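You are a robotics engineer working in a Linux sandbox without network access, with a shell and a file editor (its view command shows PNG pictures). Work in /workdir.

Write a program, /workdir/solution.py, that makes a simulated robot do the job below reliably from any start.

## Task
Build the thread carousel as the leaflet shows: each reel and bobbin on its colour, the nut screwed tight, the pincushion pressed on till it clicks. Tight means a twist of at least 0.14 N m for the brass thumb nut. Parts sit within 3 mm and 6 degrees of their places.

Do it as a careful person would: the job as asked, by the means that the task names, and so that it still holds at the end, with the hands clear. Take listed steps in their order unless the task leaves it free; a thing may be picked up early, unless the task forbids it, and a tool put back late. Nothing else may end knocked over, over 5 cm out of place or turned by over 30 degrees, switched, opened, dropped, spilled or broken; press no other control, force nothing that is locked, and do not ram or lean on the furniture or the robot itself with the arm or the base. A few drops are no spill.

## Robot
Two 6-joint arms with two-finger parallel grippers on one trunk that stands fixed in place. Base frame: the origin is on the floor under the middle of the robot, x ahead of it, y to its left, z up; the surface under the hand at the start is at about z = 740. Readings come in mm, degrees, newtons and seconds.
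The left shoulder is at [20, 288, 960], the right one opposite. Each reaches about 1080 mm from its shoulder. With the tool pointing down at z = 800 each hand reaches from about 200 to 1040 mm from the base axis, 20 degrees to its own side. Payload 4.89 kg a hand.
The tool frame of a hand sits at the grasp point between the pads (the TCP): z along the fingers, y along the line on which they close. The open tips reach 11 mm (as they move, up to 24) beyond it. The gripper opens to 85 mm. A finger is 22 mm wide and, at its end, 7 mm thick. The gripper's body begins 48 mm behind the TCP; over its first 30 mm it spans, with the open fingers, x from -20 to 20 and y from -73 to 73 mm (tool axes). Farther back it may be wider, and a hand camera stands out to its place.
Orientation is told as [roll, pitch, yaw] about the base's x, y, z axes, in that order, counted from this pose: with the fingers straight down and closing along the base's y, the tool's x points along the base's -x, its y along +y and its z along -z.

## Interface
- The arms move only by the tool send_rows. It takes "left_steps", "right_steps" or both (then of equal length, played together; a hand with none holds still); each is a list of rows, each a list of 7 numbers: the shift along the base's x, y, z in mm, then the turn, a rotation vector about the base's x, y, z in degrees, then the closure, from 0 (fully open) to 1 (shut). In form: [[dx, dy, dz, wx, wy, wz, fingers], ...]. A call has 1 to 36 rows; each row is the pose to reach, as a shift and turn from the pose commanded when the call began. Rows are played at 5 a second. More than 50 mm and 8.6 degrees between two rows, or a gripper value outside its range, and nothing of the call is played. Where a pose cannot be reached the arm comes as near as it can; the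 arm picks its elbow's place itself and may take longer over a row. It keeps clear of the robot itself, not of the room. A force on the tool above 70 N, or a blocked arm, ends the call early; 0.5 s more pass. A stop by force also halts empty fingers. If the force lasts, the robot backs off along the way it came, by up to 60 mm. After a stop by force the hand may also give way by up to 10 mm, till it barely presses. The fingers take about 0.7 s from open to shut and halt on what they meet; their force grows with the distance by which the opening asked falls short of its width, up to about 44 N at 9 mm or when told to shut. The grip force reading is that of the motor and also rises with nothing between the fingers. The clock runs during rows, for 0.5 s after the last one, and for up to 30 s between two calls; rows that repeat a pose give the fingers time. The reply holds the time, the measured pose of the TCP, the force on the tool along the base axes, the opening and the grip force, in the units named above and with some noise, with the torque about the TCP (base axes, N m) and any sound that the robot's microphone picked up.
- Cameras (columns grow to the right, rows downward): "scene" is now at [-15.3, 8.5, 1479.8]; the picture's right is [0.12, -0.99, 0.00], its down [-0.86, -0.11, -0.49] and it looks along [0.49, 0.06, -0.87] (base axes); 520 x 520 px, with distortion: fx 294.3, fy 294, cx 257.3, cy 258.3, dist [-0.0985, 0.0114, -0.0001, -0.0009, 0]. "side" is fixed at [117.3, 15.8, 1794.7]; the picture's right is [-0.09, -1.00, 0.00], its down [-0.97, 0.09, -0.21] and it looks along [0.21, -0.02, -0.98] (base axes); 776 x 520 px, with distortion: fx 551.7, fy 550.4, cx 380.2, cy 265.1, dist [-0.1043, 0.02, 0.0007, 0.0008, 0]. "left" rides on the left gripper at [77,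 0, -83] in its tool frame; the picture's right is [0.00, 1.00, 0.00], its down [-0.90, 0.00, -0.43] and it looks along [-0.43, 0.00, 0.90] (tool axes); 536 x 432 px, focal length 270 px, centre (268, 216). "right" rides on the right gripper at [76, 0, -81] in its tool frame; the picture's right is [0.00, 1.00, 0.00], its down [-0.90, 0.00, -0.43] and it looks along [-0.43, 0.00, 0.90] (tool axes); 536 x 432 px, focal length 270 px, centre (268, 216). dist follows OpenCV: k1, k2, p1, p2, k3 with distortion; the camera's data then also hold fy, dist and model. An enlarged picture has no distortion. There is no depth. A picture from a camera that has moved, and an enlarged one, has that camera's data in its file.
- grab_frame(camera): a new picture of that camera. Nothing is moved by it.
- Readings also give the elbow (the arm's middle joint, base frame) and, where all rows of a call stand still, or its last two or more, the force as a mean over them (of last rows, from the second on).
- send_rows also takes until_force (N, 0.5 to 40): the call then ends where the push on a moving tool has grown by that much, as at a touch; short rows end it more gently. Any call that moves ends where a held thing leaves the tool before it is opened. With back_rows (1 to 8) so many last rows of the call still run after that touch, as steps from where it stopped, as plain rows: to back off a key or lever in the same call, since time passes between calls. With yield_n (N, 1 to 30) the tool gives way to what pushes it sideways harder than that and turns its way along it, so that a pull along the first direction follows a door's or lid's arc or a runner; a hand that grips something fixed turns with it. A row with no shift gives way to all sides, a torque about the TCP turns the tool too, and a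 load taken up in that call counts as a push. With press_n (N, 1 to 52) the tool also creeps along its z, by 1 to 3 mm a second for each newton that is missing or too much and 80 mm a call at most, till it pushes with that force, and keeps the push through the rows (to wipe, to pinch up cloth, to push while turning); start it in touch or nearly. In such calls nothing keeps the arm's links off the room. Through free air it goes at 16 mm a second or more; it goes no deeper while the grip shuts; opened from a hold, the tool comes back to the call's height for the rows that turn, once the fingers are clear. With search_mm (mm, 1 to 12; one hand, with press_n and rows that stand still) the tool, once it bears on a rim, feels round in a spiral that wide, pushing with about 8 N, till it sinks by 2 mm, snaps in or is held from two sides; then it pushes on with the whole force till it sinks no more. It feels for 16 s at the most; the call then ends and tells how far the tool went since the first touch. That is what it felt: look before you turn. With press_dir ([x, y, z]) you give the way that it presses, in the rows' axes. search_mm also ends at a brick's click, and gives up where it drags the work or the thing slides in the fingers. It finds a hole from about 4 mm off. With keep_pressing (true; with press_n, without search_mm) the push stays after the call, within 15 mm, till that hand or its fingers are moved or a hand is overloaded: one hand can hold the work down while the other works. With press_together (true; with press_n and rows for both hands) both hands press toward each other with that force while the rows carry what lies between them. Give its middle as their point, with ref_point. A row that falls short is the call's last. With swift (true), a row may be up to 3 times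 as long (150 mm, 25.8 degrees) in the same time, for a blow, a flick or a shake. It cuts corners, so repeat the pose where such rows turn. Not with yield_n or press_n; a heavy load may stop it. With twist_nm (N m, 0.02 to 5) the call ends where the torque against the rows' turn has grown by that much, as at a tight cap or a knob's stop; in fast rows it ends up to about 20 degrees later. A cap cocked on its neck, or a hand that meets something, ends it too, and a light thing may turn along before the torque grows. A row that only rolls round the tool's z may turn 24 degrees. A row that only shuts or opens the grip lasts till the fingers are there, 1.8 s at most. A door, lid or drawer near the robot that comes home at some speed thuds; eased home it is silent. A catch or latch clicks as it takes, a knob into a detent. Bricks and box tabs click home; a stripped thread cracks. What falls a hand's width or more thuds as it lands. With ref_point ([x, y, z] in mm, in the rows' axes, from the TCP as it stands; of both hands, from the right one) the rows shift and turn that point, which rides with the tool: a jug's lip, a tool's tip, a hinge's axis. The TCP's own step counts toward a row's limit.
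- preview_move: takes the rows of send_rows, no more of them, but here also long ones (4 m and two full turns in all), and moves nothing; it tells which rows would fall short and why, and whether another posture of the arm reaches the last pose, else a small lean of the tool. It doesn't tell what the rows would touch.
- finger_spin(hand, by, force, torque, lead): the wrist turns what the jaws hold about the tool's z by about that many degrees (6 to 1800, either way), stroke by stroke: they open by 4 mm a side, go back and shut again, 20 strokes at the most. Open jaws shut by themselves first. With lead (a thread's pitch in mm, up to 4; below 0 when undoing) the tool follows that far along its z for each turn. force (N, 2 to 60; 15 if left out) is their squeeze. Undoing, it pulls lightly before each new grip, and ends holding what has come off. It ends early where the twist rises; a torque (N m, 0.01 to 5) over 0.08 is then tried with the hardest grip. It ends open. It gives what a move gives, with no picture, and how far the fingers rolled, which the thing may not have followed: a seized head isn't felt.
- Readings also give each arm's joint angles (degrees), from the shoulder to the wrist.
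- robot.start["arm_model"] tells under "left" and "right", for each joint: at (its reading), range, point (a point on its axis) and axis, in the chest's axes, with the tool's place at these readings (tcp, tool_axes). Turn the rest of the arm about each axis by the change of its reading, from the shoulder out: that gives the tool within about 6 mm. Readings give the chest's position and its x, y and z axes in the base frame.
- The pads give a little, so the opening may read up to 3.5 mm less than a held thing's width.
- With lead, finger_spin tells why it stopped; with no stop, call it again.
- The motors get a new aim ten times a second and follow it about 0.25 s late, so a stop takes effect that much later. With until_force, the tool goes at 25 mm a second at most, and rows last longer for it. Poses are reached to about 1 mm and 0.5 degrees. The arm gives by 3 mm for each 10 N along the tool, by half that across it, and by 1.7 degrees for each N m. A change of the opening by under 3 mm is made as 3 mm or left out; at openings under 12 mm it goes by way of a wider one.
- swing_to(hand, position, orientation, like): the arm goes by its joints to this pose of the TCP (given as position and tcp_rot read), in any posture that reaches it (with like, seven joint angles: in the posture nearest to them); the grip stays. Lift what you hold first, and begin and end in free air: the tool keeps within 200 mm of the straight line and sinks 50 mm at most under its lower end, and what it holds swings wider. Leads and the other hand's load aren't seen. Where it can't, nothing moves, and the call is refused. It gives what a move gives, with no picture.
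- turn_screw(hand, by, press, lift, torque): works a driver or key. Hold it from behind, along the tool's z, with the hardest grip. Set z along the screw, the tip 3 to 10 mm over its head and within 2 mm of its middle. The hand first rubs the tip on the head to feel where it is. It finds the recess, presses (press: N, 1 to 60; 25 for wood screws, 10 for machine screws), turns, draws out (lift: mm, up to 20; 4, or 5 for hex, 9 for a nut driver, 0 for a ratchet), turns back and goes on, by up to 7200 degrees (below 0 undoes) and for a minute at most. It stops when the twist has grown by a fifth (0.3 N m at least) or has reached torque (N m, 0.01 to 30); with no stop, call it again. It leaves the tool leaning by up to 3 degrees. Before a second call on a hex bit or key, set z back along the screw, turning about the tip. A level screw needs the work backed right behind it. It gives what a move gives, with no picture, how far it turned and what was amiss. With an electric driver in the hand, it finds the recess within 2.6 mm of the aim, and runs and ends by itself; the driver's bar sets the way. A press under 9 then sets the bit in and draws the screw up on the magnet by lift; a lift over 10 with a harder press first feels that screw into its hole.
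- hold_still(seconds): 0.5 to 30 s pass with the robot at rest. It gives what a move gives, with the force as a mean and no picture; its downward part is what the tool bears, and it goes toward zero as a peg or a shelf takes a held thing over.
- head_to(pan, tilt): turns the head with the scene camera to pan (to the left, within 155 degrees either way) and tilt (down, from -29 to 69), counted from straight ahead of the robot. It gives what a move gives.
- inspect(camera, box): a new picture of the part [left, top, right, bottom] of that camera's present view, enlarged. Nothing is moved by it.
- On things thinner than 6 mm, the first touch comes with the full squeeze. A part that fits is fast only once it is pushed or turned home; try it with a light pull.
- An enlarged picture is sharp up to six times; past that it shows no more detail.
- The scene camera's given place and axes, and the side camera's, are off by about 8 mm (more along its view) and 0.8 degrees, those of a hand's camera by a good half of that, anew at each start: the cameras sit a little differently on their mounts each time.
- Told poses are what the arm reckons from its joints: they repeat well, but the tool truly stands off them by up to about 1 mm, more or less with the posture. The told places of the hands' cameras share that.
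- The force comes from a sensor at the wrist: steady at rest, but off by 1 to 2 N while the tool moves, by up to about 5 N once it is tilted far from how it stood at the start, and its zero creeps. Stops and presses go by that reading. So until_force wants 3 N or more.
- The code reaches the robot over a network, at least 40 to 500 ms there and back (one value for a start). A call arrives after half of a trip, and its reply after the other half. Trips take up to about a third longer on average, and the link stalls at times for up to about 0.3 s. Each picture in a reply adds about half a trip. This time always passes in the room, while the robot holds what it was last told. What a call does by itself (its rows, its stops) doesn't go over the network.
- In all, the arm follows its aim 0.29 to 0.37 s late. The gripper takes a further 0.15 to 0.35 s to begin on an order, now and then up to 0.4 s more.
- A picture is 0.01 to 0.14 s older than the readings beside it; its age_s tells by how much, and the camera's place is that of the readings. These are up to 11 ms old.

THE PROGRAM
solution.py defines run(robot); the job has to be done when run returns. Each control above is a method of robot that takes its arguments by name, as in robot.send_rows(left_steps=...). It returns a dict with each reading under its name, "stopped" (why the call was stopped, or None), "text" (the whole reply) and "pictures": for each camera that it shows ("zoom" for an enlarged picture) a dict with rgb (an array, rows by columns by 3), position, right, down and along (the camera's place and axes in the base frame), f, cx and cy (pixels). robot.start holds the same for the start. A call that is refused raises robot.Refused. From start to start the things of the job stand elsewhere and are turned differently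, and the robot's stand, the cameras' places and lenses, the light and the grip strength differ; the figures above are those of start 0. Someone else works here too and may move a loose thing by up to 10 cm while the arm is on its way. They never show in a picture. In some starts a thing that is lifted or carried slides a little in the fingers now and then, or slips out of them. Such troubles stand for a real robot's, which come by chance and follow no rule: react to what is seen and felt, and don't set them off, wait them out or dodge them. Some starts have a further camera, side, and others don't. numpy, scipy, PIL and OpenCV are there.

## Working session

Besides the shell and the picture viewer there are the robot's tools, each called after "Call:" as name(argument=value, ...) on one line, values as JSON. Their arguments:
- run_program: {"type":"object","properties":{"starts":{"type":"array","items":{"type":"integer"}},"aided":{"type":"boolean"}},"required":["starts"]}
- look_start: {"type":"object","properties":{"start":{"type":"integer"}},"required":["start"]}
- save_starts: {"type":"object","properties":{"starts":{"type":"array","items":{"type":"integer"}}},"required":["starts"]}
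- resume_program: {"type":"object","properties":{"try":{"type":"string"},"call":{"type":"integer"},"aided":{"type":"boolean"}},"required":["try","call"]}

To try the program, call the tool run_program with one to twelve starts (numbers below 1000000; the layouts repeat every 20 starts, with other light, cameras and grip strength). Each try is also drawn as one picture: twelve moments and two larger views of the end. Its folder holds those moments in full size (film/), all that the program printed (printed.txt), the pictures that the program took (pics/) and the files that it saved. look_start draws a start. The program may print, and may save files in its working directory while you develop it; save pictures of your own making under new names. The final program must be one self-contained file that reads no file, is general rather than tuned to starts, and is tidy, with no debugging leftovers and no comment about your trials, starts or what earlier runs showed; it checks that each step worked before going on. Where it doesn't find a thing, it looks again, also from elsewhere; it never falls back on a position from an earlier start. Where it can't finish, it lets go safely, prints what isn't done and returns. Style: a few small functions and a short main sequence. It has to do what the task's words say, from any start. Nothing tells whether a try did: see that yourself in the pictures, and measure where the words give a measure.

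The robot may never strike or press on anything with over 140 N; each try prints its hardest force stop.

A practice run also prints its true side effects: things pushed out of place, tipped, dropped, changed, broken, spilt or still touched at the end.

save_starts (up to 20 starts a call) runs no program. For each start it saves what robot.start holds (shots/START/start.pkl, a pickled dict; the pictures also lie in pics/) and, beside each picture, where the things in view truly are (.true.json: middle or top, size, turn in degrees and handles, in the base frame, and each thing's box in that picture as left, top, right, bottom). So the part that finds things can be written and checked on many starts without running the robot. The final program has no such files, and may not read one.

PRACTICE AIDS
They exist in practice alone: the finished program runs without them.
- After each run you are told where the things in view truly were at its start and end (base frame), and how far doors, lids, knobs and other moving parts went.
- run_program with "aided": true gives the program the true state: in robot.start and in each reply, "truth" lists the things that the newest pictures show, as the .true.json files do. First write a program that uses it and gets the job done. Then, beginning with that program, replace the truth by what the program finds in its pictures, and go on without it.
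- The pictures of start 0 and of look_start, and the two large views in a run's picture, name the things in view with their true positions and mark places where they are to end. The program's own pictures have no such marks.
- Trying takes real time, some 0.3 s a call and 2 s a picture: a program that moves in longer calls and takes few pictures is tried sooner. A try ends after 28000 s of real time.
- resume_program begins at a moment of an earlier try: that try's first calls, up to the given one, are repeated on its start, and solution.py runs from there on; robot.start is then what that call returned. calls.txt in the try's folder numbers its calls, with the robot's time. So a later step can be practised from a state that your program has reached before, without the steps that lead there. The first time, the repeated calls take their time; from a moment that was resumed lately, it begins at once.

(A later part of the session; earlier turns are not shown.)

Call:
run_program(starts=[40,41,42,43,44,45,46,47,48,49,50,51])

```text
start 40: the program ran to its end; ended at 1102 s after 590 calls; force stops 0; side effects: none; picture: runs/024_start40/film.png
truly, at the start (base frame, mm): carousel foot middle [396.0, 100.0, 826.0], turned -10.0 degrees; white bearing ring middle [264.0, 225.0, 750.0], turned 79.0 degrees; large turntable middle [451.0, 377.0, 763.0], turned -90.0 degrees; long brown spacer middle [432.0, 215.0, 765.0], turned 116.0 degrees; white bearing ring middle [384.0, 232.0, 750.0], turned -40.0 degrees; small turntable middle [295.0, 377.0, 758.0], turned -90.0 degrees; black collar middle [573.0, 280.0, 746.0], turned -118.0 degrees; red cotton reel middle [570.0, -150.0, 759.0], turned 39.0 degrees; red plastic bobbin middle [312.0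, -165.0, 751.0], turned -10.0 degrees; orange cotton reel middle [409.0, -99.0, 764.0], turned -2.0 degrees; orange plastic bobbin middle [306.0, -345.0, 746.0], turned 6.0 degrees; yellow cotton reel middle [486.0, -219.0, 764.0], turned -90.0 degrees; yellow plastic bobbin middle [256.0, -80.0, 751.0], turned -11.0 degrees; green cotton reel middle [422.0, -153.0, 764.0], turned -90.0 degrees; green plastic bobbin middle [249.0, -257.0, 751.0], turned 56.0 degrees; blue cotton reel middle [486.0, -153.0, 764.0], turned -90.0 degrees
truly, at the end (base frame, mm): carousel foot middle [396.0, 102.0, 826.0], turned -10.0 degrees; white bearing ring middle [396.0, 101.0, 763.0], turned 80.0 degrees; large turntable middle [395.0, 101.0, 786.0], turned -89.0 degrees; long brown spacer middle [396.0, 101.0, 816.0], turned 112.0 degrees; white bearing ring middle [396.0, 101.0, 841.0], turned -37.0 degrees; small turntable middle [396.0, 101.0, 859.0], turned -90.0 degrees; black collar middle [396.0, 101.0, 878.0], turned -119.0 degrees; red cotton reel middle [344.0, 100.0, 795.0], turned 79.0 degrees; red plastic bobbin middle [357.0, 100.0, 860.0], turned -10.0 degrees; orange cotton reel middle [371.0, 56.0, 795.0], turned -3.0 degrees; orange plastic bobbin middle [377.0, 67.0, 860.0], turned 66.0 degrees; yellow cotton reel middle [423.0, 57.0, 795.0], turned -41.0 degrees; yellow plastic bobbin middle [416.0, 67.0, 860.0], turned -32.0 degrees; green cotton reel middle [448.0, 103.0, 795.0], turned -20.0 degrees; green plastic bobbin middle [435.0, 101.0, 860.0], turned 95.0 degrees; blue cotton reel middle [420.0, 147.0, 795.0], turned -30.0 degrees
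the orange reel: it is no longer where it was
the small turntable: the left hand was held up
the blue bobbin: the hand touched something on its way down
The carousel is built.

start 41: the program ran to its end; ended at 1242 s after 597 calls; force stops 0; side effects: none; picture: runs/024_start41/film.png
truly, at the start (base frame, mm): carousel foot middle [402.0, 58.0, 826.0], turned -93.0 degrees; white bearing ring middle [324.0, 241.0, 750.0], turned -177.0 degrees; large turntable middle [470.0, 382.0, 763.0], turned -90.0 degrees; long brown spacer middle [529.0, 222.0, 765.0], turned 52.0 degrees; white bearing ring middle [365.0, 300.0, 750.0], turned -111.0 degrees; small turntable middle [324.0, 411.0, 758.0], turned -174.0 degrees; black collar middle [439.0, 252.0, 751.0], turned -90.0 degrees; red cotton reel middle [564.0, -104.0, 759.0], turned 114.0 degrees; red plastic bobbin middle [297.0, -224.0, 751.0], turned 174.0 degrees; orange cotton reel middle [422.0, -87.0, 764.0], turned -90.0 degrees; orange plastic bobbin middle [334.0, -134.0, 751.0], turned -75.0 degrees; yellow cotton reel middle [495.0, -212.0, 764.0], turned 50.0 degrees; yellow plastic bobbin middle [292.0, -262.0, 751.0], turned -4.0 degrees; green cotton reel middle [422.0, -153.0, 764.0], turned -90.0 degrees; green plastic bobbin middle [245.0, -75.0, 751.0], turned 61.0 degrees; blue cotton reel middle [486.0, -153.0, 764.0], turned -90.0 degrees
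truly, at the end (base frame, mm): carousel foot middle [492.0, 41.0, 826.0], turned -93.0 degrees; white bearing ring middle [492.0, 41.0, 841.0], turned -179.0 degrees; large turntable middle [492.0, 41.0, 786.0], turned -119.0 degrees; long brown spacer middle [492.0, 41.0, 816.0], turned 48.0 degrees; white bearing ring middle [492.0, 42.0, 763.0], turned -112.0 degrees; small turntable middle [492.0, 41.0, 859.0], turned -178.0 degrees; black collar middle [492.0, 41.0, 878.0], turned -91.0 degrees; red cotton reel middle [447.0, 66.0, 795.0], turned 134.0 degrees; red plastic bobbin middle [491.0, 80.0, 860.0], turned 175.0 degrees; orange cotton reel middle [448.0, 14.0, 795.0], turned -30.0 degrees; orange plastic bobbin middle [458.0, 60.0, 860.0], turned -54.0 degrees; yellow cotton reel middle [492.0, -11.0, 795.0], turned 109.0 degrees; yellow plastic bobbin middle [459.0, 21.0, 860.0], turned 67.0 degrees; green cotton reel middle [538.0, 16.0, 795.0], turned 149.0 degrees; green plastic bobbin middle [494.0, 2.0, 860.0], turned -9.0 degrees; blue cotton reel middle [537.0, 68.0, 795.0], turned -41.0 degrees
the large turntable: it has slipped out of the fingers
The carousel is built.

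start 42: the program ran to its end; ended at 1025 s after 558 calls; force stops 0; side effects: none; picture: runs/024_start42/film.png
truly, at the start (base frame, mm): carousel foot middle [407.0, 31.0, 826.0], turned 57.0 degrees; white bearing ring middle [244.0, 215.0, 750.0], turned 14.0 degrees; large turntable middle [451.0, 327.0, 763.0], turned -90.0 degrees; long brown spacer middle [530.0, 219.0, 765.0], turned 5.0 degrees; white bearing ring middle [351.0, 222.0, 750.0], turned -93.0 degrees; small turntable middle [295.0, 327.0, 758.0], turned -90.0 degrees; black collar middle [362.0, 166.0, 751.0], turned -53.0 degrees; red cotton reel middle [561.0, -193.0, 759.0], turned -20.0 degrees; red plastic bobbin middle [267.0, -272.0, 751.0], turned 14.0 degrees; orange cotton reel middle [355.0, -287.0, 764.0], turned 96.0 degrees; orange plastic bobbin middle [309.0, -379.0, 746.0], turned -111.0 degrees; yellow cotton reel middle [479.0, -334.0, 764.0], turned -108.0 degrees; yellow plastic bobbin middle [327.0, -212.0, 751.0], turned 160.0 degrees; green cotton reel middle [445.0, -184.0, 764.0], turned 85.0 degrees; green plastic bobbin middle [376.0, -147.0, 751.0], turned -93.0 degrees; blue cotton reel middle [573.0, -282.0, 759.0], turned 83.0 degrees
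truly, at the end (base frame, mm): carousel foot middle [408.0, 31.0, 826.0], turned 56.0 degrees; white bearing ring middle [408.0, 31.0, 841.0], turned 13.0 degrees; large turntable middle [408.0, 31.0, 786.0], turned -100.0 degrees; long brown spacer middle [408.0, 32.0, 816.0], turned -1.0 degrees; white bearing ring middle [408.0, 31.0, 763.0], turned -94.0 degrees; small turntable middle [408.0, 31.0, 859.0], turned -90.0 degrees; black collar middle [408.0, 32.0, 878.0], turned -53.0 degrees; red cotton reel middle [357.0, 40.0, 795.0], turned -1.0 degrees; red plastic bobbin middle [370.0, 31.0, 860.0], turned 13.0 degrees; orange cotton reel middle [375.0, -9.0, 795.0], turned 157.0 degrees; orange plastic bobbin middle [389.0, -2.0, 860.0], turned -120.0 degrees; yellow cotton reel middle [426.0, -17.0, 795.0], turned -48.0 degrees; yellow plastic bobbin middle [427.0, -2.0, 860.0], turned -138.0 degrees; green cotton reel middle [460.0, 22.0, 795.0], turned -25.0 degrees; green plastic bobbin middle [447.0, 31.0, 860.0], turned -35.0 degrees; blue cotton reel middle [442.0, 71.0, 795.0], turned 132.0 degrees
The carousel is built.

start 43: the program ran to its end; ended at 1260 s after 585 calls; force stops 0; side effects: none; picture: runs/024_start43/film.png
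truly, at the start (base frame, mm): carousel foot middle [457.0, 138.0, 826.0], turned -25.0 degrees; white bearing ring middle [362.0, 277.0, 750.0], turned -38.0 degrees; large turntable middle [501.0, 427.0, 763.0], turned -90.0 degrees; long brown spacer middle [543.0, 297.0, 765.0], turned -90.0 degrees; white bearing ring middle [612.0, 261.0, 745.0], turned 105.0 degrees; small turntable middle [347.0, 447.0, 758.0], turned 167.0 degrees; black collar middle [499.0, 300.0, 751.0], turned -34.0 degrees; red cotton reel middle [540.0, -55.0, 764.0], turned -54.0 degrees; red plastic bobbin middle [312.0, -294.0, 746.0], turned 126.0 degrees; orange cotton reel middle [468.0, -73.0, 764.0], turned -95.0 degrees; orange plastic bobbin middle [301.0, -107.0, 751.0], turned 39.0 degrees; yellow cotton reel middle [536.0, -169.0, 764.0], turned -90.0 degrees; yellow plastic bobbin middle [300.0, -197.0, 751.0], turned 118.0 degrees; green cotton reel middle [413.0, -177.0, 764.0], turned -103.0 degrees; green plastic bobbin middle [423.0, -81.0, 751.0], turned 97.0 degrees; blue cotton reel middle [551.0, -115.0, 764.0], turned 104.0 degrees
truly, at the end (base frame, mm): carousel foot middle [457.0, 138.0, 826.0], turned -26.0 degrees; white bearing ring middle [458.0, 139.0, 763.0], turned -39.0 degrees; large turntable middle [457.0, 138.0, 786.0], turned -91.0 degrees; long brown spacer middle [458.0, 138.0, 816.0], turned -91.0 degrees; white bearing ring middle [457.0, 139.0, 841.0], turned 103.0 degrees; small turntable middle [457.0, 138.0, 859.0], turned 166.0 degrees; black collar middle [457.0, 139.0, 878.0], turned -31.0 degrees; red cotton reel middle [406.0, 139.0, 795.0], turned -74.0 degrees; red plastic bobbin middle [468.0, 177.0, 860.0], turned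 152.0 degrees; orange cotton reel middle [431.0, 94.0, 795.0], turned -125.0 degrees; orange plastic bobbin middle [430.0, 165.0, 860.0], turned 29.0 degrees; yellow cotton reel middle [483.0, 93.0, 795.0], turned -105.0 degrees; yellow plastic bobbin middle [421.0, 128.0, 860.0], turned 148.0 degrees; green cotton reel middle [510.0, 137.0, 795.0], turned -45.0 degrees; green plastic bobbin middle [448.0, 102.0, 860.0], turned 147.0 degrees; blue cotton reel middle [484.0, 183.0, 795.0], turned 173.0 degrees
the yellow reel: it is no longer where it was
The carousel is built.

start 44: the program ran to its end; ended at 1089 s after 574 calls; force stops 0; side effects: none; picture: runs/024_start44/film.png
truly, at the start (base frame, mm): carousel foot middle [468.0, 127.0, 826.0], turned -6.0 degrees; white bearing ring middle [327.0, 297.0, 750.0], turned -90.0 degrees; large turntable middle [501.0, 427.0, 763.0], turned -90.0 degrees; long brown spacer middle [573.0, 291.0, 765.0], turned 129.0 degrees; white bearing ring middle [391.0, 275.0, 750.0], turned -160.0 degrees; small turntable middle [345.0, 427.0, 758.0], turned -90.0 degrees; black collar middle [452.0, 289.0, 751.0], turned -145.0 degrees; red cotton reel middle [596.0, -53.0, 759.0], turned -80.0 degrees; red plastic bobbin middle [327.0, -83.0, 751.0], turned -47.0 degrees; orange cotton reel middle [478.0, -24.0, 764.0], turned 46.0 degrees; orange plastic bobbin middle [441.0, -297.0, 746.0], turned -99.0 degrees; yellow cotton reel middle [536.0, -169.0, 764.0], turned -90.0 degrees; yellow plastic bobbin middle [335.0, -37.0, 751.0], turned -90.0 degrees; green cotton reel middle [445.0, -94.0, 764.0], turned 42.0 degrees; green plastic bobbin middle [297.0, -174.0, 751.0], turned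 108.0 degrees; blue cotton reel middle [536.0, -103.0, 764.0], turned -90.0 degrees
truly, at the end (base frame, mm): carousel foot middle [468.0, 127.0, 826.0], turned -8.0 degrees; white bearing ring middle [468.0, 126.0, 763.0], turned -90.0 degrees; large turntable middle [468.0, 126.0, 786.0], turned -93.0 degrees; long brown spacer middle [468.0, 127.0, 816.0], turned 122.0 degrees; white bearing ring middle [468.0, 127.0, 841.0], turned -164.0 degrees; small turntable middle [468.0, 126.0, 859.0], turned -90.0 degrees; black collar middle [468.0, 126.0, 878.0], turned -152.0 degrees; red cotton reel middle [417.0, 130.0, 795.0], turned -43.0 degrees; red plastic bobbin middle [430.0, 126.0, 860.0], turned -46.0 degrees; orange cotton reel middle [439.0, 83.0, 795.0], turned 103.0 degrees; orange plastic bobbin middle [449.0, 93.0, 860.0], turned -29.0 degrees; yellow cotton reel middle [491.0, 80.0, 795.0], turned -32.0 degrees; yellow plastic bobbin middle [487.0, 93.0, 860.0], turned -31.0 degrees; green cotton reel middle [520.0, 124.0, 795.0], turned -71.0 degrees; green plastic bobbin middle [508.0, 127.0, 860.0], turned 144.0 degrees; blue cotton reel middle [496.0, 171.0, 795.0], turned -52.0 degrees
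the spacer: it is no longer where it was
The carousel is built.

start 45: the program ran to its end; ended at 1052 s after 563 calls; force stops 1, the hardest at 70 N; side effects: none; picture: runs/024_start45/film.png
truly, at the start (base frame, mm): carousel foot middle [667.0, 130.0, 826.0], turned -94.0 degrees; white bearing ring middle [551.0, 325.0, 750.0], turned 96.0 degrees; large turntable middle [701.0, 427.0, 763.0], turned -90.0 degrees; long brown spacer middle [775.0, 287.0, 765.0], turned 86.0 degrees; white bearing ring middle [626.0, 303.0, 750.0], turned -116.0 degrees; small turntable middle [556.0, 420.0, 758.0], turned -173.0 degrees; black collar middle [825.0, 365.0, 746.0], turned 41.0 degrees; red cotton reel middle [735.0, -118.0, 764.0], turned 30.0 degrees; red plastic bobbin middle [565.0, -235.0, 751.0], turned -107.0 degrees; orange cotton reel middle [589.0, -41.0, 764.0], turned -100.0 degrees; orange plastic bobbin middle [544.0, -169.0, 751.0], turned 20.0 degrees; yellow cotton reel middle [736.0, -169.0, 764.0], turned -90.0 degrees; yellow plastic bobbin middle [605.0, -90.0, 751.0], turned 171.0 degrees; green cotton reel middle [731.0, -33.0, 764.0], turned -93.0 degrees; green plastic bobbin middle [545.0, -96.0, 751.0], turned 62.0 degrees; blue cotton reel middle [829.0, -170.0, 759.0], turned -71.0 degrees
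truly, at the end (base frame, mm): carousel foot middle [597.0, 151.0, 826.0], turned -94.0 degrees; white bearing ring middle [597.0, 151.0, 763.0], turned 135.0 degrees; large turntable middle [598.0, 151.0, 786.0], turned -89.0 degrees; long brown spacer middle [597.0, 152.0, 816.0], turned 90.0 degrees; white bearing ring middle [597.0, 151.0, 841.0], turned -119.0 degrees; small turntable middle [597.0, 152.0, 859.0], turned -172.0 degrees; black collar middle [597.0, 151.0, 878.0], turned 41.0 degrees; red cotton reel middle [546.0, 149.0, 795.0], turned 31.0 degrees; red plastic bobbin middle [592.0, 189.0, 860.0], turned -106.0 degrees; orange cotton reel middle [573.0, 105.0, 795.0], turned -131.0 degrees; orange plastic bobbin middle [562.0, 166.0, 860.0], turned 101.0 degrees; yellow cotton reel middle [624.0, 106.0, 795.0], turned -31.0 degrees; yellow plastic bobbin middle [567.0, 128.0, 860.0], turned -139.0 degrees; green cotton reel middle [650.0, 152.0, 795.0], turned -34.0 degrees; green plastic bobbin middle [603.0, 113.0, 860.0], turned 122.0 degrees; blue cotton reel middle [623.0, 196.0, 795.0], turned -31.0 degrees
the ring: the left hand was held up
The carousel is built.

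start 46: the program ran to its end; ended at 1106 s after 562 calls; force stops 0; side effects: none; picture: runs/024_start46/film.png
truly, at the start (base frame, mm): carousel foot middle [666.0, 139.0, 826.0], turned 7.0 degrees; white bearing ring middle [527.0, 297.0, 750.0], turned -90.0 degrees; large turntable middle [701.0, 427.0, 763.0], turned -90.0 degrees; long brown spacer middle [833.0, 267.0, 760.0], turned -92.0 degrees; white bearing ring middle [599.0, 297.0, 750.0], turned -90.0 degrees; small turntable middle [545.0, 427.0, 758.0], turned -90.0 degrees; black collar middle [846.0, 361.0, 746.0], turned -2.0 degrees; red cotton reel middle [736.0, -37.0, 764.0], turned -90.0 degrees; red plastic bobbin middle [500.0, -299.0, 746.0], turned 30.0 degrees; orange cotton reel middle [566.0, -73.0, 764.0], turned 78.0 degrees; orange plastic bobbin middle [751.0, -245.0, 751.0], turned 69.0 degrees; yellow cotton reel middle [697.0, -237.0, 764.0], turned 167.0 degrees; yellow plastic bobbin middle [498.0, -225.0, 751.0], turned 152.0 degrees; green cotton reel middle [500.0, -140.0, 764.0], turned 105.0 degrees; green plastic bobbin middle [624.0, -103.0, 751.0], turned 136.0 degrees; blue cotton reel middle [725.0, -110.0, 764.0], turned 158.0 degrees
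truly, at the end (base frame, mm): carousel foot middle [666.0, 139.0, 826.0], turned 6.0 degrees; white bearing ring middle [666.0, 139.0, 841.0], turned -90.0 degrees; large turntable middle [665.0, 138.0, 786.0], turned -130.0 degrees; long brown spacer middle [666.0, 139.0, 816.0], turned -91.0 degrees; white bearing ring middle [666.0, 139.0, 763.0], turned -91.0 degrees; small turntable middle [665.0, 138.0, 859.0], turned -89.0 degrees; black collar middle [666.0, 139.0, 878.0], turned -2.0 degrees; red cotton reel middle [626.0, 172.0, 795.0], turned -90.0 degrees; red plastic bobbin middle [627.0, 137.0, 860.0], turned 30.0 degrees; orange cotton reel middle [617.0, 121.0, 795.0], turned 138.0 degrees; orange plastic bobbin middle [647.0, 104.0, 860.0], turned 60.0 degrees; yellow cotton reel middle [657.0, 88.0, 795.0], turned 87.0 degrees; yellow plastic bobbin middle [686.0, 105.0, 860.0], turned 142.0 degrees; green cotton reel middle [705.0, 104.0, 795.0], turned 152.0 degrees; green plastic bobbin middle [705.0, 139.0, 860.0], turned -175.0 degrees; blue cotton reel middle [714.0, 157.0, 795.0], turned 97.0 degrees
The carousel is built.

start 47: the program ran to its end; ended at 1232 s after 570 calls; force stops 0; side effects: none; picture: runs/024_start47/film.png
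truly, at the start (base frame, mm): carousel foot middle [518.0, 139.0, 826.0], turned -88.0 degrees; white bearing ring middle [366.0, 347.0, 750.0], turned -47.0 degrees; large turntable middle [546.0, 429.0, 763.0], turned -93.0 degrees; long brown spacer middle [616.0, 275.0, 765.0], turned 25.0 degrees; white bearing ring middle [683.0, 417.0, 745.0], turned -26.0 degrees; small turntable middle [390.0, 435.0, 758.0], turned -93.0 degrees; black collar middle [447.0, 320.0, 751.0], turned -49.0 degrees; red cotton reel middle [657.0, -70.0, 759.0], turned 98.0 degrees; red plastic bobbin middle [467.0, -23.0, 751.0], turned -14.0 degrees; orange cotton reel middle [522.0, -37.0, 764.0], turned -90.0 degrees; orange plastic bobbin middle [425.0, -32.0, 751.0], turned 74.0 degrees; yellow cotton reel middle [575.0, -194.0, 764.0], turned -139.0 degrees; yellow plastic bobbin middle [373.0, -198.0, 751.0], turned -93.0 degrees; green cotton reel middle [526.0, -121.0, 764.0], turned 73.0 degrees; green plastic bobbin middle [455.0, -70.0, 751.0], turned 103.0 degrees; blue cotton reel middle [587.0, -68.0, 764.0], turned 0.0 degrees
truly, at the end (base frame, mm): carousel foot middle [518.0, 141.0, 826.0], turned -88.0 degrees; white bearing ring middle [518.0, 140.0, 841.0], turned -45.0 degrees; large turntable middle [518.0, 140.0, 786.0], turned -93.0 degrees; white bearing ring middle [519.0, 141.0, 763.0], turned -26.0 degrees; small turntable middle [518.0, 140.0, 859.0], turned -91.0 degrees; black collar middle [518.0, 140.0, 878.0], turned -48.0 degrees; red cotton reel middle [467.0, 144.0, 795.0], turned 139.0 degrees; red plastic bobbin middle [480.0, 142.0, 860.0], turned -33.0 degrees; orange cotton reel middle [490.0, 97.0, 795.0], turned -30.0 degrees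; orange plastic bobbin middle [499.0, 108.0, 860.0], turned 96.0 degrees; yellow cotton reel middle [542.0, 94.0, 795.0], turned -79.0 degrees; yellow plastic bobbin middle [537.0, 107.0, 860.0], turned -33.0 degrees; green cotton reel middle [571.0, 138.0, 795.0], turned -37.0 degrees; green plastic bobbin middle [557.0, 140.0, 860.0], turned 173.0 degrees; blue cotton reel middle [546.0, 184.0, 795.0], turned 40.0 degrees; blue plastic bobbin middle [538.0, 175.0, 860.0], turned -31.0 degrees
The carousel is built.

start 48: the program ran to its end; ended at 1194 s after 576 calls; force stops 0; side effects: none; picture: runs/024_start48/film.png
truly, at the start (base frame, mm): carousel foot middle [446.0, -11.0, 826.0], turned -85.0 degrees; white bearing ring middle [353.0, 192.0, 750.0], turned -99.0 degrees; large turntable middle [501.0, 277.0, 763.0], turned -90.0 degrees; long brown spacer middle [511.0, 123.0, 765.0], turned 19.0 degrees; white bearing ring middle [422.0, 167.0, 750.0], turned 99.0 degrees; small turntable middle [345.0, 277.0, 758.0], turned -90.0 degrees; black collar middle [610.0, 182.0, 746.0], turned -157.0 degrees; red cotton reel middle [531.0, -266.0, 764.0], turned 168.0 degrees; red plastic bobbin middle [374.0, -213.0, 751.0], turned -29.0 degrees; orange cotton reel middle [382.0, -352.0, 764.0], turned 168.0 degrees; orange plastic bobbin middle [333.0, -428.0, 746.0], turned -49.0 degrees; yellow cotton reel middle [536.0, -319.0, 764.0], turned -90.0 degrees; yellow plastic bobbin middle [383.0, -441.0, 746.0], turned 4.0 degrees; green cotton reel middle [460.0, -210.0, 764.0], turned 17.0 degrees; green plastic bobbin middle [448.0, -445.0, 746.0], turned -165.0 degrees; blue cotton reel middle [624.0, -265.0, 759.0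], turned 38.0 degrees
truly, at the end (base frame, mm): carousel foot middle [445.0, -10.0, 826.0], turned -86.0 degrees; white bearing ring middle [445.0, -10.0, 841.0], turned -99.0 degrees; large turntable middle [444.0, -10.0, 786.0], turned -131.0 degrees; long brown spacer middle [445.0, -10.0, 816.0], turned 14.0 degrees; white bearing ring middle [445.0, -10.0, 763.0], turned 98.0 degrees; small turntable middle [445.0, -10.0, 859.0], turned -89.0 degrees; black collar middle [445.0, -11.0, 878.0], turned -158.0 degrees; red cotton reel middle [405.0, 24.0, 795.0], turned -163.0 degrees; red plastic bobbin middle [406.0, -11.0, 860.0], turned -28.0 degrees; orange cotton reel middle [396.0, -27.0, 795.0], turned -133.0 degrees; orange plastic bobbin middle [426.0, -45.0, 860.0], turned -39.0 degrees; yellow cotton reel middle [435.0, -61.0, 795.0], turned -20.0 degrees; yellow plastic bobbin middle [465.0, -45.0, 860.0], turned 63.0 degrees; green cotton reel middle [484.0, -44.0, 795.0], turned 66.0 degrees; green plastic bobbin middle [484.0, -10.0, 860.0], turned -108.0 degrees; blue cotton reel middle [494.0, 8.0, 795.0], turned 18.0 degrees
The carousel is built.

start 49: the program ran to its end; ended at 1058 s after 563 calls; force stops 0; side effects: none; picture: runs/024_start49/film.png
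truly, at the start (base frame, mm): carousel foot middle [395.0, 124.0, 826.0], turned -174.0 degrees; white bearing ring middle [277.0, 328.0, 750.0], turned -153.0 degrees; large turntable middle [464.0, 431.0, 763.0], turned -86.0 degrees; long brown spacer middle [519.0, 282.0, 765.0], turned 169.0 degrees; white bearing ring middle [370.0, 295.0, 750.0], turned -86.0 degrees; small turntable middle [308.0, 422.0, 758.0], turned -86.0 degrees; black collar middle [427.0, 304.0, 751.0], turned 78.0 degrees; red cotton reel middle [572.0, -176.0, 759.0], turned 32.0 degrees; red plastic bobbin middle [246.0, -102.0, 751.0], turned -99.0 degrees; orange cotton reel middle [377.0, -297.0, 759.0], turned -142.0 degrees; orange plastic bobbin middle [258.0, -297.0, 746.0], turned 17.0 degrees; yellow cotton reel middle [473.0, -199.0, 764.0], turned 9.0 degrees; yellow plastic bobbin middle [313.0, -194.0, 751.0], turned 110.0 degrees; green cotton reel middle [293.0, -65.0, 764.0], turned 66.0 degrees; green plastic bobbin middle [503.0, -25.0, 751.0], turned -170.0 degrees; blue cotton reel middle [552.0, -54.0, 759.0], turned -152.0 degrees
truly, at the end (base frame, mm): carousel foot middle [395.0, 123.0, 826.0], turned -176.0 degrees; white bearing ring middle [395.0, 123.0, 841.0], turned -152.0 degrees; large turntable middle [395.0, 123.0, 786.0], turned -88.0 degrees; long brown spacer middle [395.0, 123.0, 816.0], turned 165.0 degrees; white bearing ring middle [395.0, 123.0, 763.0], turned -86.0 degrees; small turntable middle [394.0, 123.0, 859.0], turned -86.0 degrees; black collar middle [395.0, 123.0, 878.0], turned 77.0 degrees; red cotton reel middle [343.0, 121.0, 795.0], turned 2.0 degrees; red plastic bobbin middle [356.0, 120.0, 860.0], turned -99.0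 degrees; orange cotton reel middle [370.0, 78.0, 795.0], turned -173.0 degrees; orange plastic bobbin middle [378.0, 88.0, 860.0], turned -53.0 degrees; yellow cotton reel middle [421.0, 79.0, 795.0], turned 58.0 degrees; yellow plastic bobbin middle [417.0, 91.0, 860.0], turned 159.0 degrees; green cotton reel middle [447.0, 125.0, 795.0], turned 124.0 degrees; green plastic bobbin middle [434.0, 126.0, 860.0], turned -130.0 degrees; blue cotton reel middle [419.0, 169.0, 795.0], turned 146.0 degrees
The carousel is built.

start 50: the program ran to its end; ended at 1447 s after 622 calls; force stops 0; side effects: none; picture: runs/024_start50/film.png
truly, at the start (base frame, mm): carousel foot middle [775.0, 126.0, 826.0], turned -107.0 degrees; white bearing ring middle [594.0, 318.0, 750.0], turned -13.0 degrees; large turntable middle [801.0, 427.0, 763.0], turned -90.0 degrees; long brown spacer middle [813.0, 294.0, 765.0], turned -42.0 degrees; white bearing ring middle [699.0, 297.0, 750.0], turned -90.0 degrees; small turntable middle [633.0, 439.0, 758.0], turned -2.0 degrees; black collar middle [743.0, 304.0, 751.0], turned -104.0 degrees; red cotton reel middle [824.0, -89.0, 764.0], turned -156.0 degrees; red plastic bobbin middle [607.0, -208.0, 751.0], turned -17.0 degrees; orange cotton reel middle [772.0, -37.0, 764.0], turned -90.0 degrees; orange plastic bobbin middle [674.0, -290.0, 746.0], turned 157.0 degrees; yellow cotton reel middle [836.0, -169.0, 764.0], turned -90.0 degrees; yellow plastic bobbin middle [667.0, -104.0, 751.0], turned 84.0 degrees; green cotton reel middle [672.0, -149.0, 764.0], turned -176.0 degrees; green plastic bobbin middle [726.0, -83.0, 751.0], turned -19.0 degrees; blue cotton reel middle [916.0,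 -56.0, 759.0], turned -133.0 degrees
truly, at the end (base frame, mm): carousel foot middle [775.0, 128.0, 826.0], turned -109.0 degrees; white bearing ring middle [776.0, 128.0, 841.0], turned -16.0 degrees; large turntable middle [775.0, 128.0, 786.0], turned -93.0 degrees; long brown spacer middle [775.0, 128.0, 816.0], turned -48.0 degrees; white bearing ring middle [775.0, 127.0, 763.0], turned -92.0 degrees; small turntable middle [776.0, 128.0, 859.0], turned -3.0 degrees; black collar middle [776.0, 128.0, 878.0], turned -87.0 degrees; red cotton reel middle [724.0, 130.0, 795.0], turned -168.0 degrees; red plastic bobbin middle [774.0, 89.0, 860.0], turned -148.0 degrees; orange cotton reel middle [747.0, 84.0, 795.0], turned -113.0 degrees; orange plastic bobbin middle [809.0, 106.0, 860.0], turned -165.0 degrees; yellow cotton reel middle [798.0, 81.0, 795.0], turned -150.0 degrees; yellow plastic bobbin middle [811.0, 146.0, 860.0], turned 144.0 degrees; green cotton reel middle [828.0, 125.0, 795.0], turned -179.0 degrees; green plastic bobbin middle [778.0, 166.0, 860.0], turned -180.0 degrees; blue cotton reel middle [804.0, 171.0, 795.0], turned 175.0 degrees
the collar: it is no longer where it was
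The carousel is built.

start 51: the program ran to its end; ended at 1021 s after 563 calls; force stops 0; side effects: none; picture: runs/024_start51/film.png
truly, at the start (base frame, mm): carousel foot middle [512.0, -20.0, 826.0], turned -117.0 degrees; white bearing ring middle [374.0, 180.0, 750.0], turned 95.0 degrees; large turntable middle [551.0, 277.0, 763.0], turned -90.0 degrees; long brown spacer middle [611.0, 177.0, 765.0], turned 142.0 degrees; white bearing ring middle [485.0, 124.0, 750.0], turned 59.0 degrees; small turntable middle [395.0, 277.0, 758.0], turned -90.0 degrees; black collar middle [549.0, 119.0, 751.0], turned 175.0 degrees; red cotton reel middle [670.0, -265.0, 759.0], turned 89.0 degrees; red plastic bobbin middle [385.0, -202.0, 751.0], turned -114.0 degrees; orange cotton reel middle [504.0, -175.0, 764.0], turned 145.0 degrees; orange plastic bobbin middle [410.0, -272.0, 751.0], turned -8.0 degrees; yellow cotton reel middle [595.0, -348.0, 764.0], turned 108.0 degrees; yellow plastic bobbin middle [348.0, -310.0, 751.0], turned 110.0 degrees; green cotton reel middle [582.0, -173.0, 764.0], turned -143.0 degrees; green plastic bobbin middle [347.0, -446.0, 746.0], turned 31.0 degrees; blue cotton reel middle [603.0, -288.0, 764.0], turned -91.0 degrees
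truly, at the end (base frame, mm): carousel foot middle [512.0, -20.0, 826.0], turned -118.0 degrees; white bearing ring middle [512.0, -19.0, 841.0], turned 94.0 degrees; large turntable middle [512.0, -20.0, 786.0], turned -109.0 degrees; long brown spacer middle [512.0, -20.0, 816.0], turned 140.0 degrees; white bearing ring middle [512.0, -19.0, 763.0], turned 58.0 degrees; small turntable middle [512.0, -19.0, 859.0], turned -90.0 degrees; black collar middle [512.0, -20.0, 878.0], turned 175.0 degrees; red cotton reel middle [464.0, -3.0, 795.0], turned 119.0 degrees; red plastic bobbin middle [474.0, -19.0, 860.0], turned -114.0 degrees; orange cotton reel middle [473.0, -53.0, 795.0], turned 125.0 degrees; orange plastic bobbin middle [493.0, -53.0, 860.0], turned 53.0 degrees; yellow cotton reel middle [522.0, -71.0, 795.0], turned 147.0 degrees; yellow plastic bobbin middle [532.0, -54.0, 860.0], turned 108.0 degrees; green cotton reel middle [562.0, -37.0, 795.0], turned -84.0 degrees; green plastic bobbin middle [552.0, -19.0, 860.0], turned 70.0 degrees; blue cotton reel middle [552.0, 15.0, 795.0], turned -32.0 degrees
The carousel is built.
```

```bash
cd /workdir/runs; for s in 40 41 42 43 44 45 46 47 48 49 50 51; do echo "== $s missed $(grep -c MISSED 024_start$s/log.txt) $(grep -E 'twist' 024_start$s/log.txt | awk '{if($4>m)m=$4}END{print "twist",m}') $(grep -o 'heard: [a-z]*' 024_start$s/log.txt | sort | uniq -c | tr '\n' ' ')"; grep -E "TROUBLE|LOST|stopped in row.*(force|left the|blocked)|out of reach" 024_start$s/log.txt | grep -v "push on the\|grown by" | cut -c1-250; done
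```

```text
== 40 missed 1 twist finger_spin       2 heard: snap 
 179.3 TROUBLE the orange reel it is no longer where it was
 463.9 TEXT 289 send_rows ["left hand out of reach, approached as far as the arm can: row 9 (row 9: the arm would meet the robot's body; short by 28.0 mm and 0.0 degrees)"]
 463.9 TROUBLE the small turntable the left hand was held up
 673.5 TROUBLE the blue bobbin the hand touched something on its way down
== 41 missed 1 twist finger_spin       1 heard: snap       1 heard: thud       1 heard: thudheard 
 121.6 TEXT 60 send_rows ['heard: thud', 'stopped in row 6 (left hand): the held thing left the tool; the commanded pose is now the measured one']
 121.6 TROUBLE the large turntable it has slipped out of the fingers
== 42 missed 0 twist finger_spin       2 heard: snap 
== 43 missed 1 twist finger_spin       2 heard: snap 
 251.9 TROUBLE the yellow reel it is no longer where it was
== 44 missed 0 twist finger_spin       2 heard: snap 
 371.4 TROUBLE the spacer it is no longer where it was
== 45 missed 0 twist finger_spin       2 heard: snap 
  54.0 TEXT 26 send_rows ['stopped in row 16 (left hand): the force on the tool passed its limit at 70 N (the readings are from after the stop); the commanded pose is now the measured one']
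  54.0 TROUBLE the ring the left hand was held up
== 46 missed 0 twist finger_spin       2 heard: snap 
== 47 missed 0 twist finger_spin       2 heard: snap 
== 48 missed 2 twist finger_spin       2 heard: snap 
== 49 missed 1 twist finger_spin       2 heard: snap 
== 50 missed 1 twist finger_spin       2 heard: snap 
1024.7 TROUBLE the collar it is no longer where it was
== 51 missed 0 twist finger_spin       2 heard: snap 
```

```bash
cd /workdir/runs; grep -B22 -A22 "TROUBLE the ring" 024_start45/log.txt | grep -v "choose.* 9[0-9][0-9]\.[0-9]*\]" | cut -c1-260; grep -E "carousel" 024_start45/log.txt
```

```text
  46.8   move left [685.87  35.14 980.  ] -70.0 0 err [-0.07 -0.24 -0.5 ] [-0.2  0.1 -0.1] F [0.5 0.4 0.3] w 85.1 
  46.8    pic 23
  46.8    carousel [array([667.35, 130.82, 758.  ]), array([690.39, 119.29, 758.  ]), array([720.86, 107.81, 758.  ])]
  46.8 SAVE 23
  46.8 STEP the ring
  46.8    choose left 0.36 15.15 [552.95 314.49 769.76] -80.0 52
  46.8    choose right 1.68 15.15 [552.95 314.49 769.76] -80.0 52
  46.8   FETCH left
  46.8    choose left 0.0 99.0 [576.15 249.73 980.  ] -70.0 0
  49.6   move left [576.15 249.73 980.  ] -70.0 0 err [-0.15  0.37 -0.8 ] [-0.1 -0.1  0. ] F [ 0.7 -0.2 -0.1] w 37.6 
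  49.6    pic 25
  49.6    spot 15 [(0.75, array([ 0.04, -0.29,  0.  ])), (0.21, array([4.82, 9.3 , 0.  ]))]
  49.6    fit [551.13 324.93 754.64] [ 0.07 -0.27  0.05] 1.0
  49.6    choose left 0.36 15.17 [553.02 314.22 769.81] -80.0 52
  54.0 TEXT 26 send_rows ['stopped in row 16 (left hand): the force on the tool passed its limit at 70 N (the readings are from after the stop); the commanded pose is now the measured one']
  54.0   move left [553.02 314.22 799.81] -80.0 52 err [-0.32 -0.62 25.99] [ 0.4 -0.2  0.3] F [-3.4  0.6  1.1] w 37.6 STOP
  54.0 TROUBLE the ring the left hand was held up
  55.9   move left [ 552.7   313.6  1021.44] -79.7 51.8 err [ 0.8   0.8  -0.64] [-0.7  0.3 -0.2] F [-2.6 -0.1  0.7] w 37.6 
  55.9    choose left 0.0 64.5 [678.95  52.13 980.  ] -80.0 0
  58.4   move left [678.95  52.13 980.  ] -80.0 0 err [ 0.95 -0.23 -0.7 ] [-0.4  0.6 -0.2] F [ 0.3 -0.4  0.7] w 37.6 
  58.4    pic 29
  58.4    carousel [array([600.82, 149.21, 758.  ]), array([710.59, 101.89, 758.  ]), array([700.71,  92.22, 758.  ])]
  58.4    choose left 0.0 64.5 [612.43  70.53 980.  ] -80.0 0
  59.9   move left [612.43  70.53 980.  ] -80.0 0 err [ 0.47  0.47 -0.9 ] [-0.1  0.4  0.2] F [ 0.8 -0.2 -0.3] w 37.6 
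  59.9    pic 31
  59.9    carousel [array([599.09, 148.78, 758.  ])]
  59.9    choose left 0.77 8.38 [561.35 321.21 769.81] -20.0 52
  59.9    choose right 1.2 12.74 [558.12 316.6  769.81] -50.0 52
  59.9   FETCH left
  59.9    choose left 0.0 78.54 [562.74 246.25 980.  ] -80.0 0
  62.6   move left [562.74 246.25 980.  ] -80.0 0 err [ 0.46  0.25 -0.6 ] [-0.1  0.3  0.2] F [0.1 0.2 0. ] w 37.6 
  62.6    pic 33
  62.6    spot 15 [(0.81, array([0.42, 0.05, 0.  ])), (0.2, array([-10.41,  -0.85,   0.  ]))]
  62.6    fit [551.52 324.99 754.69] [0.39 0.05 0.05] 1.0
  46.8    carousel [array([667.35, 130.82, 758.  ]), array([690.39, 119.29, 758.  ]), array([720.86, 107.81, 758.  ])]
  58.4    carousel [array([600.82, 149.21, 758.  ]), array([710.59, 101.89, 758.  ]), array([700.71,  92.22, 758.  ])]
  59.9    carousel [array([599.09, 148.78, 758.  ])]
```

```bash
cd /workdir/runs; for s in 40 43 44 50; do echo == $s; grep -m1 -B9 "no longer where" 024_start$s/log.txt | grep -v choose | cut -c1-170; done; echo == 41; awk '/STEP the ring/,/STEP the red reel/' 024_start41/log.txt | grep -v choose | cut -c1-200 | head -100
```

```text
== 40
 176.4    spot 15 [(0.71, array([ 0.1 , -0.12,  0.  ])), (0.23, array([ 4.02, -6.9 ,  0.  ]))]
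 176.4    fit [408.79 -98.64 783.21] [ 0.12 -0.14 -0.04] 0.93
 179.3   move right [408.79 -98.64 828.76] -50.0 0 err [ 0.11 -0.26  0.14] [-0.1 -0.3 -0.1] F [0.4 0.3 1. ] w 38.3 
 179.3    pic 104
 179.3    spot 15 [(0.12, array([0.47, 1.87, 0.  ]))]
 179.3 TROUBLE the orange reel it is no longer where it was
== 43
 248.2    spot 15 [(0.63, array([-0.21,  0.03,  0.  ])), (0.19, array([ 7.47, -1.81,  0.  ]))]
 248.2    fit [ 534.7  -168.68  784.07] [-0.22 -0.03 -0.04] 0.76
 251.9   move right [ 534.7  -168.68  829.62] -60.0 0 err [ 0.1  -0.42 -0.12] [-0.2  0.  -0.2] F [ 0.2 -0.2  1.2] w 38.5 
 251.9    pic 128
 251.9    spot 15 []
 251.9 TROUBLE the yellow reel it is no longer where it was
== 44
 368.0    spot 11 [(0.71, array([0.74, 0.15, 0.  ])), (0.13, array([ 1.28, -5.57,  0.  ]))]
 368.0    fit [573.1  291.31 785.09] [ 0.78  0.18 -0.01] 0.97
 371.4   move left [573.1  291.31 831.15] 0.0 0 err [-0.1  -0.01 -0.15] [-0.3  0.3 -0.1] F [0.5 0.3 0.1] w 29.9 
 371.4    pic 225
 371.4    spot 11 [(0.16, array([-3.92,  0.31,  0.  ])), (0.16, array([-3.93, -3.3 ,  0.  ]))]
 371.4 TROUBLE the spacer it is no longer where it was
== 50
1014.6   FETCH left
1020.8   move right [ 400.   -413.52 1060.  ] 0 0 err [-0.5  -0.38 -0.3 ] [ 0.   0.1 -0.2] F [ 0.5  0.2 -0.8] w 29.1 
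1024.7   move left [821.37 303.05 980.  ] 0.0 0 err [-0.07 -0.05 -0.1 ] [-0.3  0.   0.1] F [0.8 0.7 0.7] w 32.5 
1024.7    pic 492
1024.7    spot 12 []
1024.7 TROUBLE the collar it is no longer where it was
== 41
  53.4 STEP the ring
  53.4   FETCH left
  57.2   move left [378.66 228.45 980.  ] -80.0 0 err [-0.36 -0.15 -0.4 ] [ 0.  -0.3 -0.1] F [ 0.3 -0.7 -0.2] w 38.0 
  57.2    pic 27
  57.2    spot 15 [(0.83, array([ 0.64, -1.04,  0.  ])), (0.17, array([11.  ,  1.62,  0.  ]))]
  57.2    fit [365.4  300.12 754.75] [ 0.69 -0.98  0.04] 1.0
  62.1   move left [367.29 289.41 799.92] -80.0 52 err [-0.29 -0.01  0.38] [0.2 0.1 0.1] F [ 1.6 -1.8 -1.7] w 38.0 
  62.1    pic 29
  62.1    spot 15 [(0.77, array([-0.62,  0.2 ,  0.  ]))]
  62.1    fit [364.75 300.39 754.86] [-0.65  0.27  0.11] 0.98
  64.6   move left [366.64 289.68 781.03] -80.0 52 err [ 0.16 -0.28  0.27] [0.2 0.  0.1] F [ 1.5  0.1 -1. ] w 38.0 
  66.8   move left [366.64 289.68 770.03] -80.0 52 err [ 0.36 -0.28 -0.33] [0.2 0.  0.1] F [ 1.9 -0.4 -1.2] w 38.0 
  70.0   move left [366.77 289.58 781.93] -79.96 52.0 err [ 0.13 -0.08  0.17] [ 0.2  -0.    0.06] F [ 1.9 -2.5 -2.6] w 29.6 
  72.3   move left [ 366.79  289.56 1021.6 ] -79.95 52.0 err [-0.19  0.14  0.1 ] [-0.2  -0.   -0.15] F [ 1.5 -1.  -1.8] w 29.6 
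  72.3    pic 35
  72.3    hold ring 0.5 [-4.83  0.12 18.02] moved [ 0.04  0.48 -0.02] [0.2  0.6  0.27] [0.77 0.48] 0.93
  76.5   move left [453.58 -20.98 957.83] -80.0 52.34 err [-0.08  0.38 -0.03] [ 0.1   0.06 -0.1 ] F [ 1.1 -1.7 -0.9] w 29.6 
  76.5    pic 37
  76.5    tip [(0.61, array([-1.83, -0.95,  0.  ])), (0.44, array([-2.19, -1.64,  0.  ]))]
  78.7   move left [556.    -2.92 957.83] -80.0 52.34 err [ 0.    0.22 -0.13] [ 0.    0.06 -0.1 ] F [ 1.7 -1.8 -1.9] w 29.6 
  78.7    pic 39
  78.7    tip [(0.67, array([-1.53, -0.5 ,  0.  ])), (0.23, array([ 3.1 , -4.56,  0.  ]))]
  78.7    tip fit [493.54  42.02 912.62] [-1.65 -0.44 -0.38] 0.83
  80.8   move left [495.51  30.88 957.45] -80.0 52.34 err [-0.01  0.62 -0.15] [ 0.    0.06 -0.1 ] F [ 2.9 -1.8 -1.6] w 29.6 
  82.2   move left [495.51  30.88 949.45] -80.0 52.34 err [0.19 0.42 0.45] [ 0.    0.06 -0.1 ] F [ 1.1 -1.6 -1.5] w 29.6 
  82.2    pic 42
  82.2    hold ring 0.5 [-4.83  0.13 17.98] moved [ 0.    0.01 -0.04] [-0.04  0.17 -0.04] [0.9  0.03] 0.91
  84.2   move left [495.52  30.93 941.44] -80.0 52.28 err [-0.02  0.57  0.36] [ 0.    0.12 -0.1 ] F [ 1.2 -1.6 -0.9] w 29.6 
  87.1   move left [495.52  30.93 931.44] -80.0 52.28 err [ 0.58 -0.13  0.26] [ 0.    0.12 -0.1 ] F [ 1.7 -2.  -1.1] w 29.6 
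  94.9   move left [495.52  30.93 787.82] -80.0 52.28 err [-0.52  0.37 -0.02] [ 0.    0.12 -0.1 ] F [ 1.7 -1.5 -0.8] w 29.6 
  97.0   move left [495.52  30.93 777.82] -80.0 52.28 err [-0.52  0.07  4.98] [ 0.    0.12 -0.1 ] F [ 1.2 -1.2 -0.7] w 29.6 STOP
  97.0    seated 0 -0.02
 100.0   move left [495.   31.  794.8] -80.1 52.4 err [ 0.3 -0.1 -0.6] [0.1 0.  0.6] F [ 1.7 -1.9 -1.4] w 38.5 
 102.3   move left [ 495.06   30.98 1021.92] -79.98 52.4 err [ 0.34 -0.38  0.58] [ 0.1  -0.1   0.48] F [ 1.4 -1.4 -1.8] w 38.5 
 102.3    pic 51
 102.3    spot 15 [(0.43, array([-0.86, -0.14,  0.  ]))]
 102.3    fit [492.85  41.79 768.49] [-0.69 -0.23  0.49] 0.65
 102.3 SAVE 51
 102.3 STEP the large turntable
 102.3   FETCH left
 106.1   move left [484.73 309.15 980.  ] -80.0 0 err [ 0.07 -0.55  0.2 ] [-0.1 -0.4  0. ] F [ 0.4 -0.8  0.2] w 32.5 
 106.1    pic 53
 106.1    spot 12.4 [(0.63, array([ 0.16, -0.32,  0.  ])), (0.21, array([-5.33, -6.55,  0.  ]))]
 106.1    fit [470.87 381.44 772.63] [ 0.09 -0.37 -0.13] 0.8
 110.9   move left [476.45 371.77 818.02] -60.0 52 err [0.05 0.03 0.38] [-0.2 -0.1  0. ] F [ 1.5 -0.3  0.2] w 32.5 
 110.9    pic 55
 110.9    spot 12.4 [(0.53, array([-0.53,  0.06,  0.  ])), (0.12, array([-0.44,  3.83,  0.  ]))]
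 110.9    fit [470.34 381.44 772.5 ] [-0.53  0.01 -0.13] 0.68
 113.4   move left [475.92 371.78 798.9 ] -60.0 52 err [ 1.08  0.22 -0.5 ] [-0.2 -0.1  0. ] F [ 2.  -0.7  0.2] w 32.5 
 116.3   move left [475.92 371.78 778.4 ] -60.0 52 err [0.18 0.42 0.3 ] [-0.2 -0.1  0. ] F [ 0.8 -0.9 -0.2] w 32.5 
 119.7   move left [475.98 371.91 790.53] -59.98 51.96 err [ 0.32 -0.01 -0.23] [-0.2  -0.16 -0.02] F [ 1.3 -0.3 -1.6] w 25.5 
 121.6 TEXT 60 send_rows ['heard: thud', 'stopped in row 6 (left hand): the held thing left the tool; the commanded pose is now the measured one']
 121.6   move left [ 476.05  371.91 1021.54] -59.98 51.93 err [  0.45  -0.51 -27.04] [ 0.   -0.43  0.08] F [ 1.4 -0.6 -0.3] w 13.5 STOP
 121.6 TROUBLE the large turntable it has slipped out of the fingers
 122.9   move left [ 476.5  371.4 1021.2] -59.9 51.5 err [-0.3  0.2 -0.1] [ 0.   0.  -0.1] F [ 2.1 -0.5  0. ] w 13.5 
 126.1   move left [531.49 -21.48 980.  ] -60.0 0 err [-0.59 -0.12  0.  ] [-0.1  0.  -0.1] F [ 0.   0.2 -0.6] w 13.5 
 126.1    pic 63
 126.1    carousel [array([494.25,  42.13, 758.  ])]
 129.5   move left [453.19 318.7  997.21] 0 13.5 err [-0.59  0.1  -0.01] [-0.1  0.  -0.1] F [-0.4  0.6  0.7] w 85.3 
 129.5    pic 65
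 133.3   move left [459.69 189.77 990.  ] 75 -12.5 err [ 0.11 -0.37 -0.2 ] [-0.1  0.2  0.1] F [ 0.2 -1.1 -0.6] w 85.3 
 133.3    pic 67
 137.1   move left [503.75 318.7  984.96] 0 0 err [-0.45 -0.1   0.34] [-0.2  0.1 -0.2] F [ 0.4 -0.8 -0.1] w 85.3 
 137.1    pic 69
 140.8   move left [462.09 445.79 990.  ] -75 -12.5 err [ 0.21  0.41 -0.6 ] [-0.1  0.   0. ] F [-0.9  0.   0.3] w 85.3 
 140.8    pic 71
 140.8    part large turntable None [474.   381.22 773.04] 0 0 181.5 [2.33 0.73]
 140.8    part small turntable None [325.02 411.27 770.87] 0 0 95.5 [1.76 0.65]
 140.8    part spacer None [528.68 222.26 785.06] 25 0.38 0.0 [  2.44   4.   111.17]
 140.8    part collar None [439.25 252.06 756.89] 33 0.13 0.0 [ 2.39  4.   60.51]
 140.8    part ring None [324.11 241.42 754.71] 44 0.17 0.0 [  2.11   3.   201.62]
 140.8   FETCH left
 147.0   move left [487.95 308.56 980.  ] -80.0 0 err [ 0.25 -0.26  0.1 ] [0.3 0.  0. ] F [-0.4  0.   0.4] w 32.5 
 147.0    pic 73
 147.0    spot 12.4 [(0.72, array([ 1.37, -0.01,  0.  ])), (0.21, array([-3.76, -6.63,  0.  ]))]
 147.0    fit [475.35 381.14 772.97] [ 1.35 -0.08 -0.07] 0.87
 151.8   move left [480.93 371.47 818.37] -60.0 52 err [-0.43 -0.47  0.03] [0.3 0.  0.3] F [ 0.9 -0.6 -0.3] w 32.5 
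 151.8    pic 75
 151.8    spot 12.4 [(0.48, array([-1.74, -0.14,  0.  ]))]
 151.8    fit [473.63 380.87 772.77] [-1.73 -0.26 -0.2 ] 0.67
 154.2   move left [479.21 371.21 799.16] -60.0 52 err [ 0.59 -0.01  0.34] [ 0.3 -0.1  0.3] F [ 1.6 -0.9 -1. ] w 32.5 
 157.2   move left [479.21 371.21 778.66] -60.0 52 err [-0.01  0.19 -0.36] [ 0.3 -0.1  0.3] F [ 0.9 -0.3  0.4] w 32.5 
 160.6   move left [479.2  371.26 790.57] -59.89 51.96 err [-0.1   0.24 -0.07] [ 0.3  -0.06  0.19] F [ 1.6 -1.2 -1.7] w 25.5 
 162.9   move left [ 479.18  371.3  1021.56] -59.85 51.95 err [-0.18 -0.2   0.44] [-0.1   0.05 -0.25] F [ 1.6 -0.6 -1.6] w 25.5 
 162.9    pic 81
 162.9    hold large turntable 0.5 [ 2.26  0.16 12.49] moved [-0.07  0.2   0.23] [0.1  0.2  0.13] [0.35 0.28] 0.68
 167.8   move left [442.28 -69.43 966.89] -90.0 52.07 err [ 0.02 -0.17 -0.69] [ 0.2  -0.17  0.3 ] F [ 1.9 -2.5 -2.4] w 25.5 
 167.8    pic 83
 167.8    tip [(0.6, array([-0.49, -0.99,  0.  ])), (0.37, array([-0.93, -2.  ,  0.  ]))]
 170.0   move left [546.28 -69.43 966.89] -90.0 52.07 err [-0.08  0.43 -0.09] [-0.2   0.13 -0.3 ] F [ 1.8 -2.5 -2.8] w 25.5 
 170.0    pic 85
 170.0    tip [(0.72, array([-0.59, -0.14,  0.  ])), (0.37, array([-0.16, -1.27,  0.  ]))]
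 170.0    tip fit [493.86  41.46 913.52] [-0.39 -0.68  0.52] 0.77
 172.3   move left [493.89  30.22 967.41] -90.0 52.07 err [ 0.21 -0.12 -0.01] [-0.2   0.13 -0.3 ] F [ 2. -2. -2.] w 25.5 
 173.6   move left [493.89  30.22 959.41] -90.0 52.07 err [0.01 0.28 0.09] [-0.2   0.13 -0.3 ] F [ 2.2 -1.4 -2.4] w 25.5 
 173.6    pic 88
 173.6    hold large turntable 0.5 [ 2.18  0.2  12.55] moved [-0.08  0.05  0.07] [-0.04  0.03 -0.05] [ 0.53 -0.2 ] 0.69
 175.7   move left [493.85  30.22 951.53] -90.0 52.0 err [ 0.15  0.18 -0.03] [-0.2  0.2 -0.3] F [ 1.5 -1.3 -2.8] w 25.5 
 178.6   move left [493.85  30.22 941.53] -90.0 52.0 err [ 0.45  0.08 -0.53] [-0.2 -0.2 -0.3] F [ 1.9 -0.9 -2.5] w 25.5 
 186.0   move left [493.85  30.22 807.01] -90.0 52.0 err [0.15 0.38 0.19] [-0.2 -0.2 -0.3] F [ 1.5 -1.5 -2.7] w 25.5 
```

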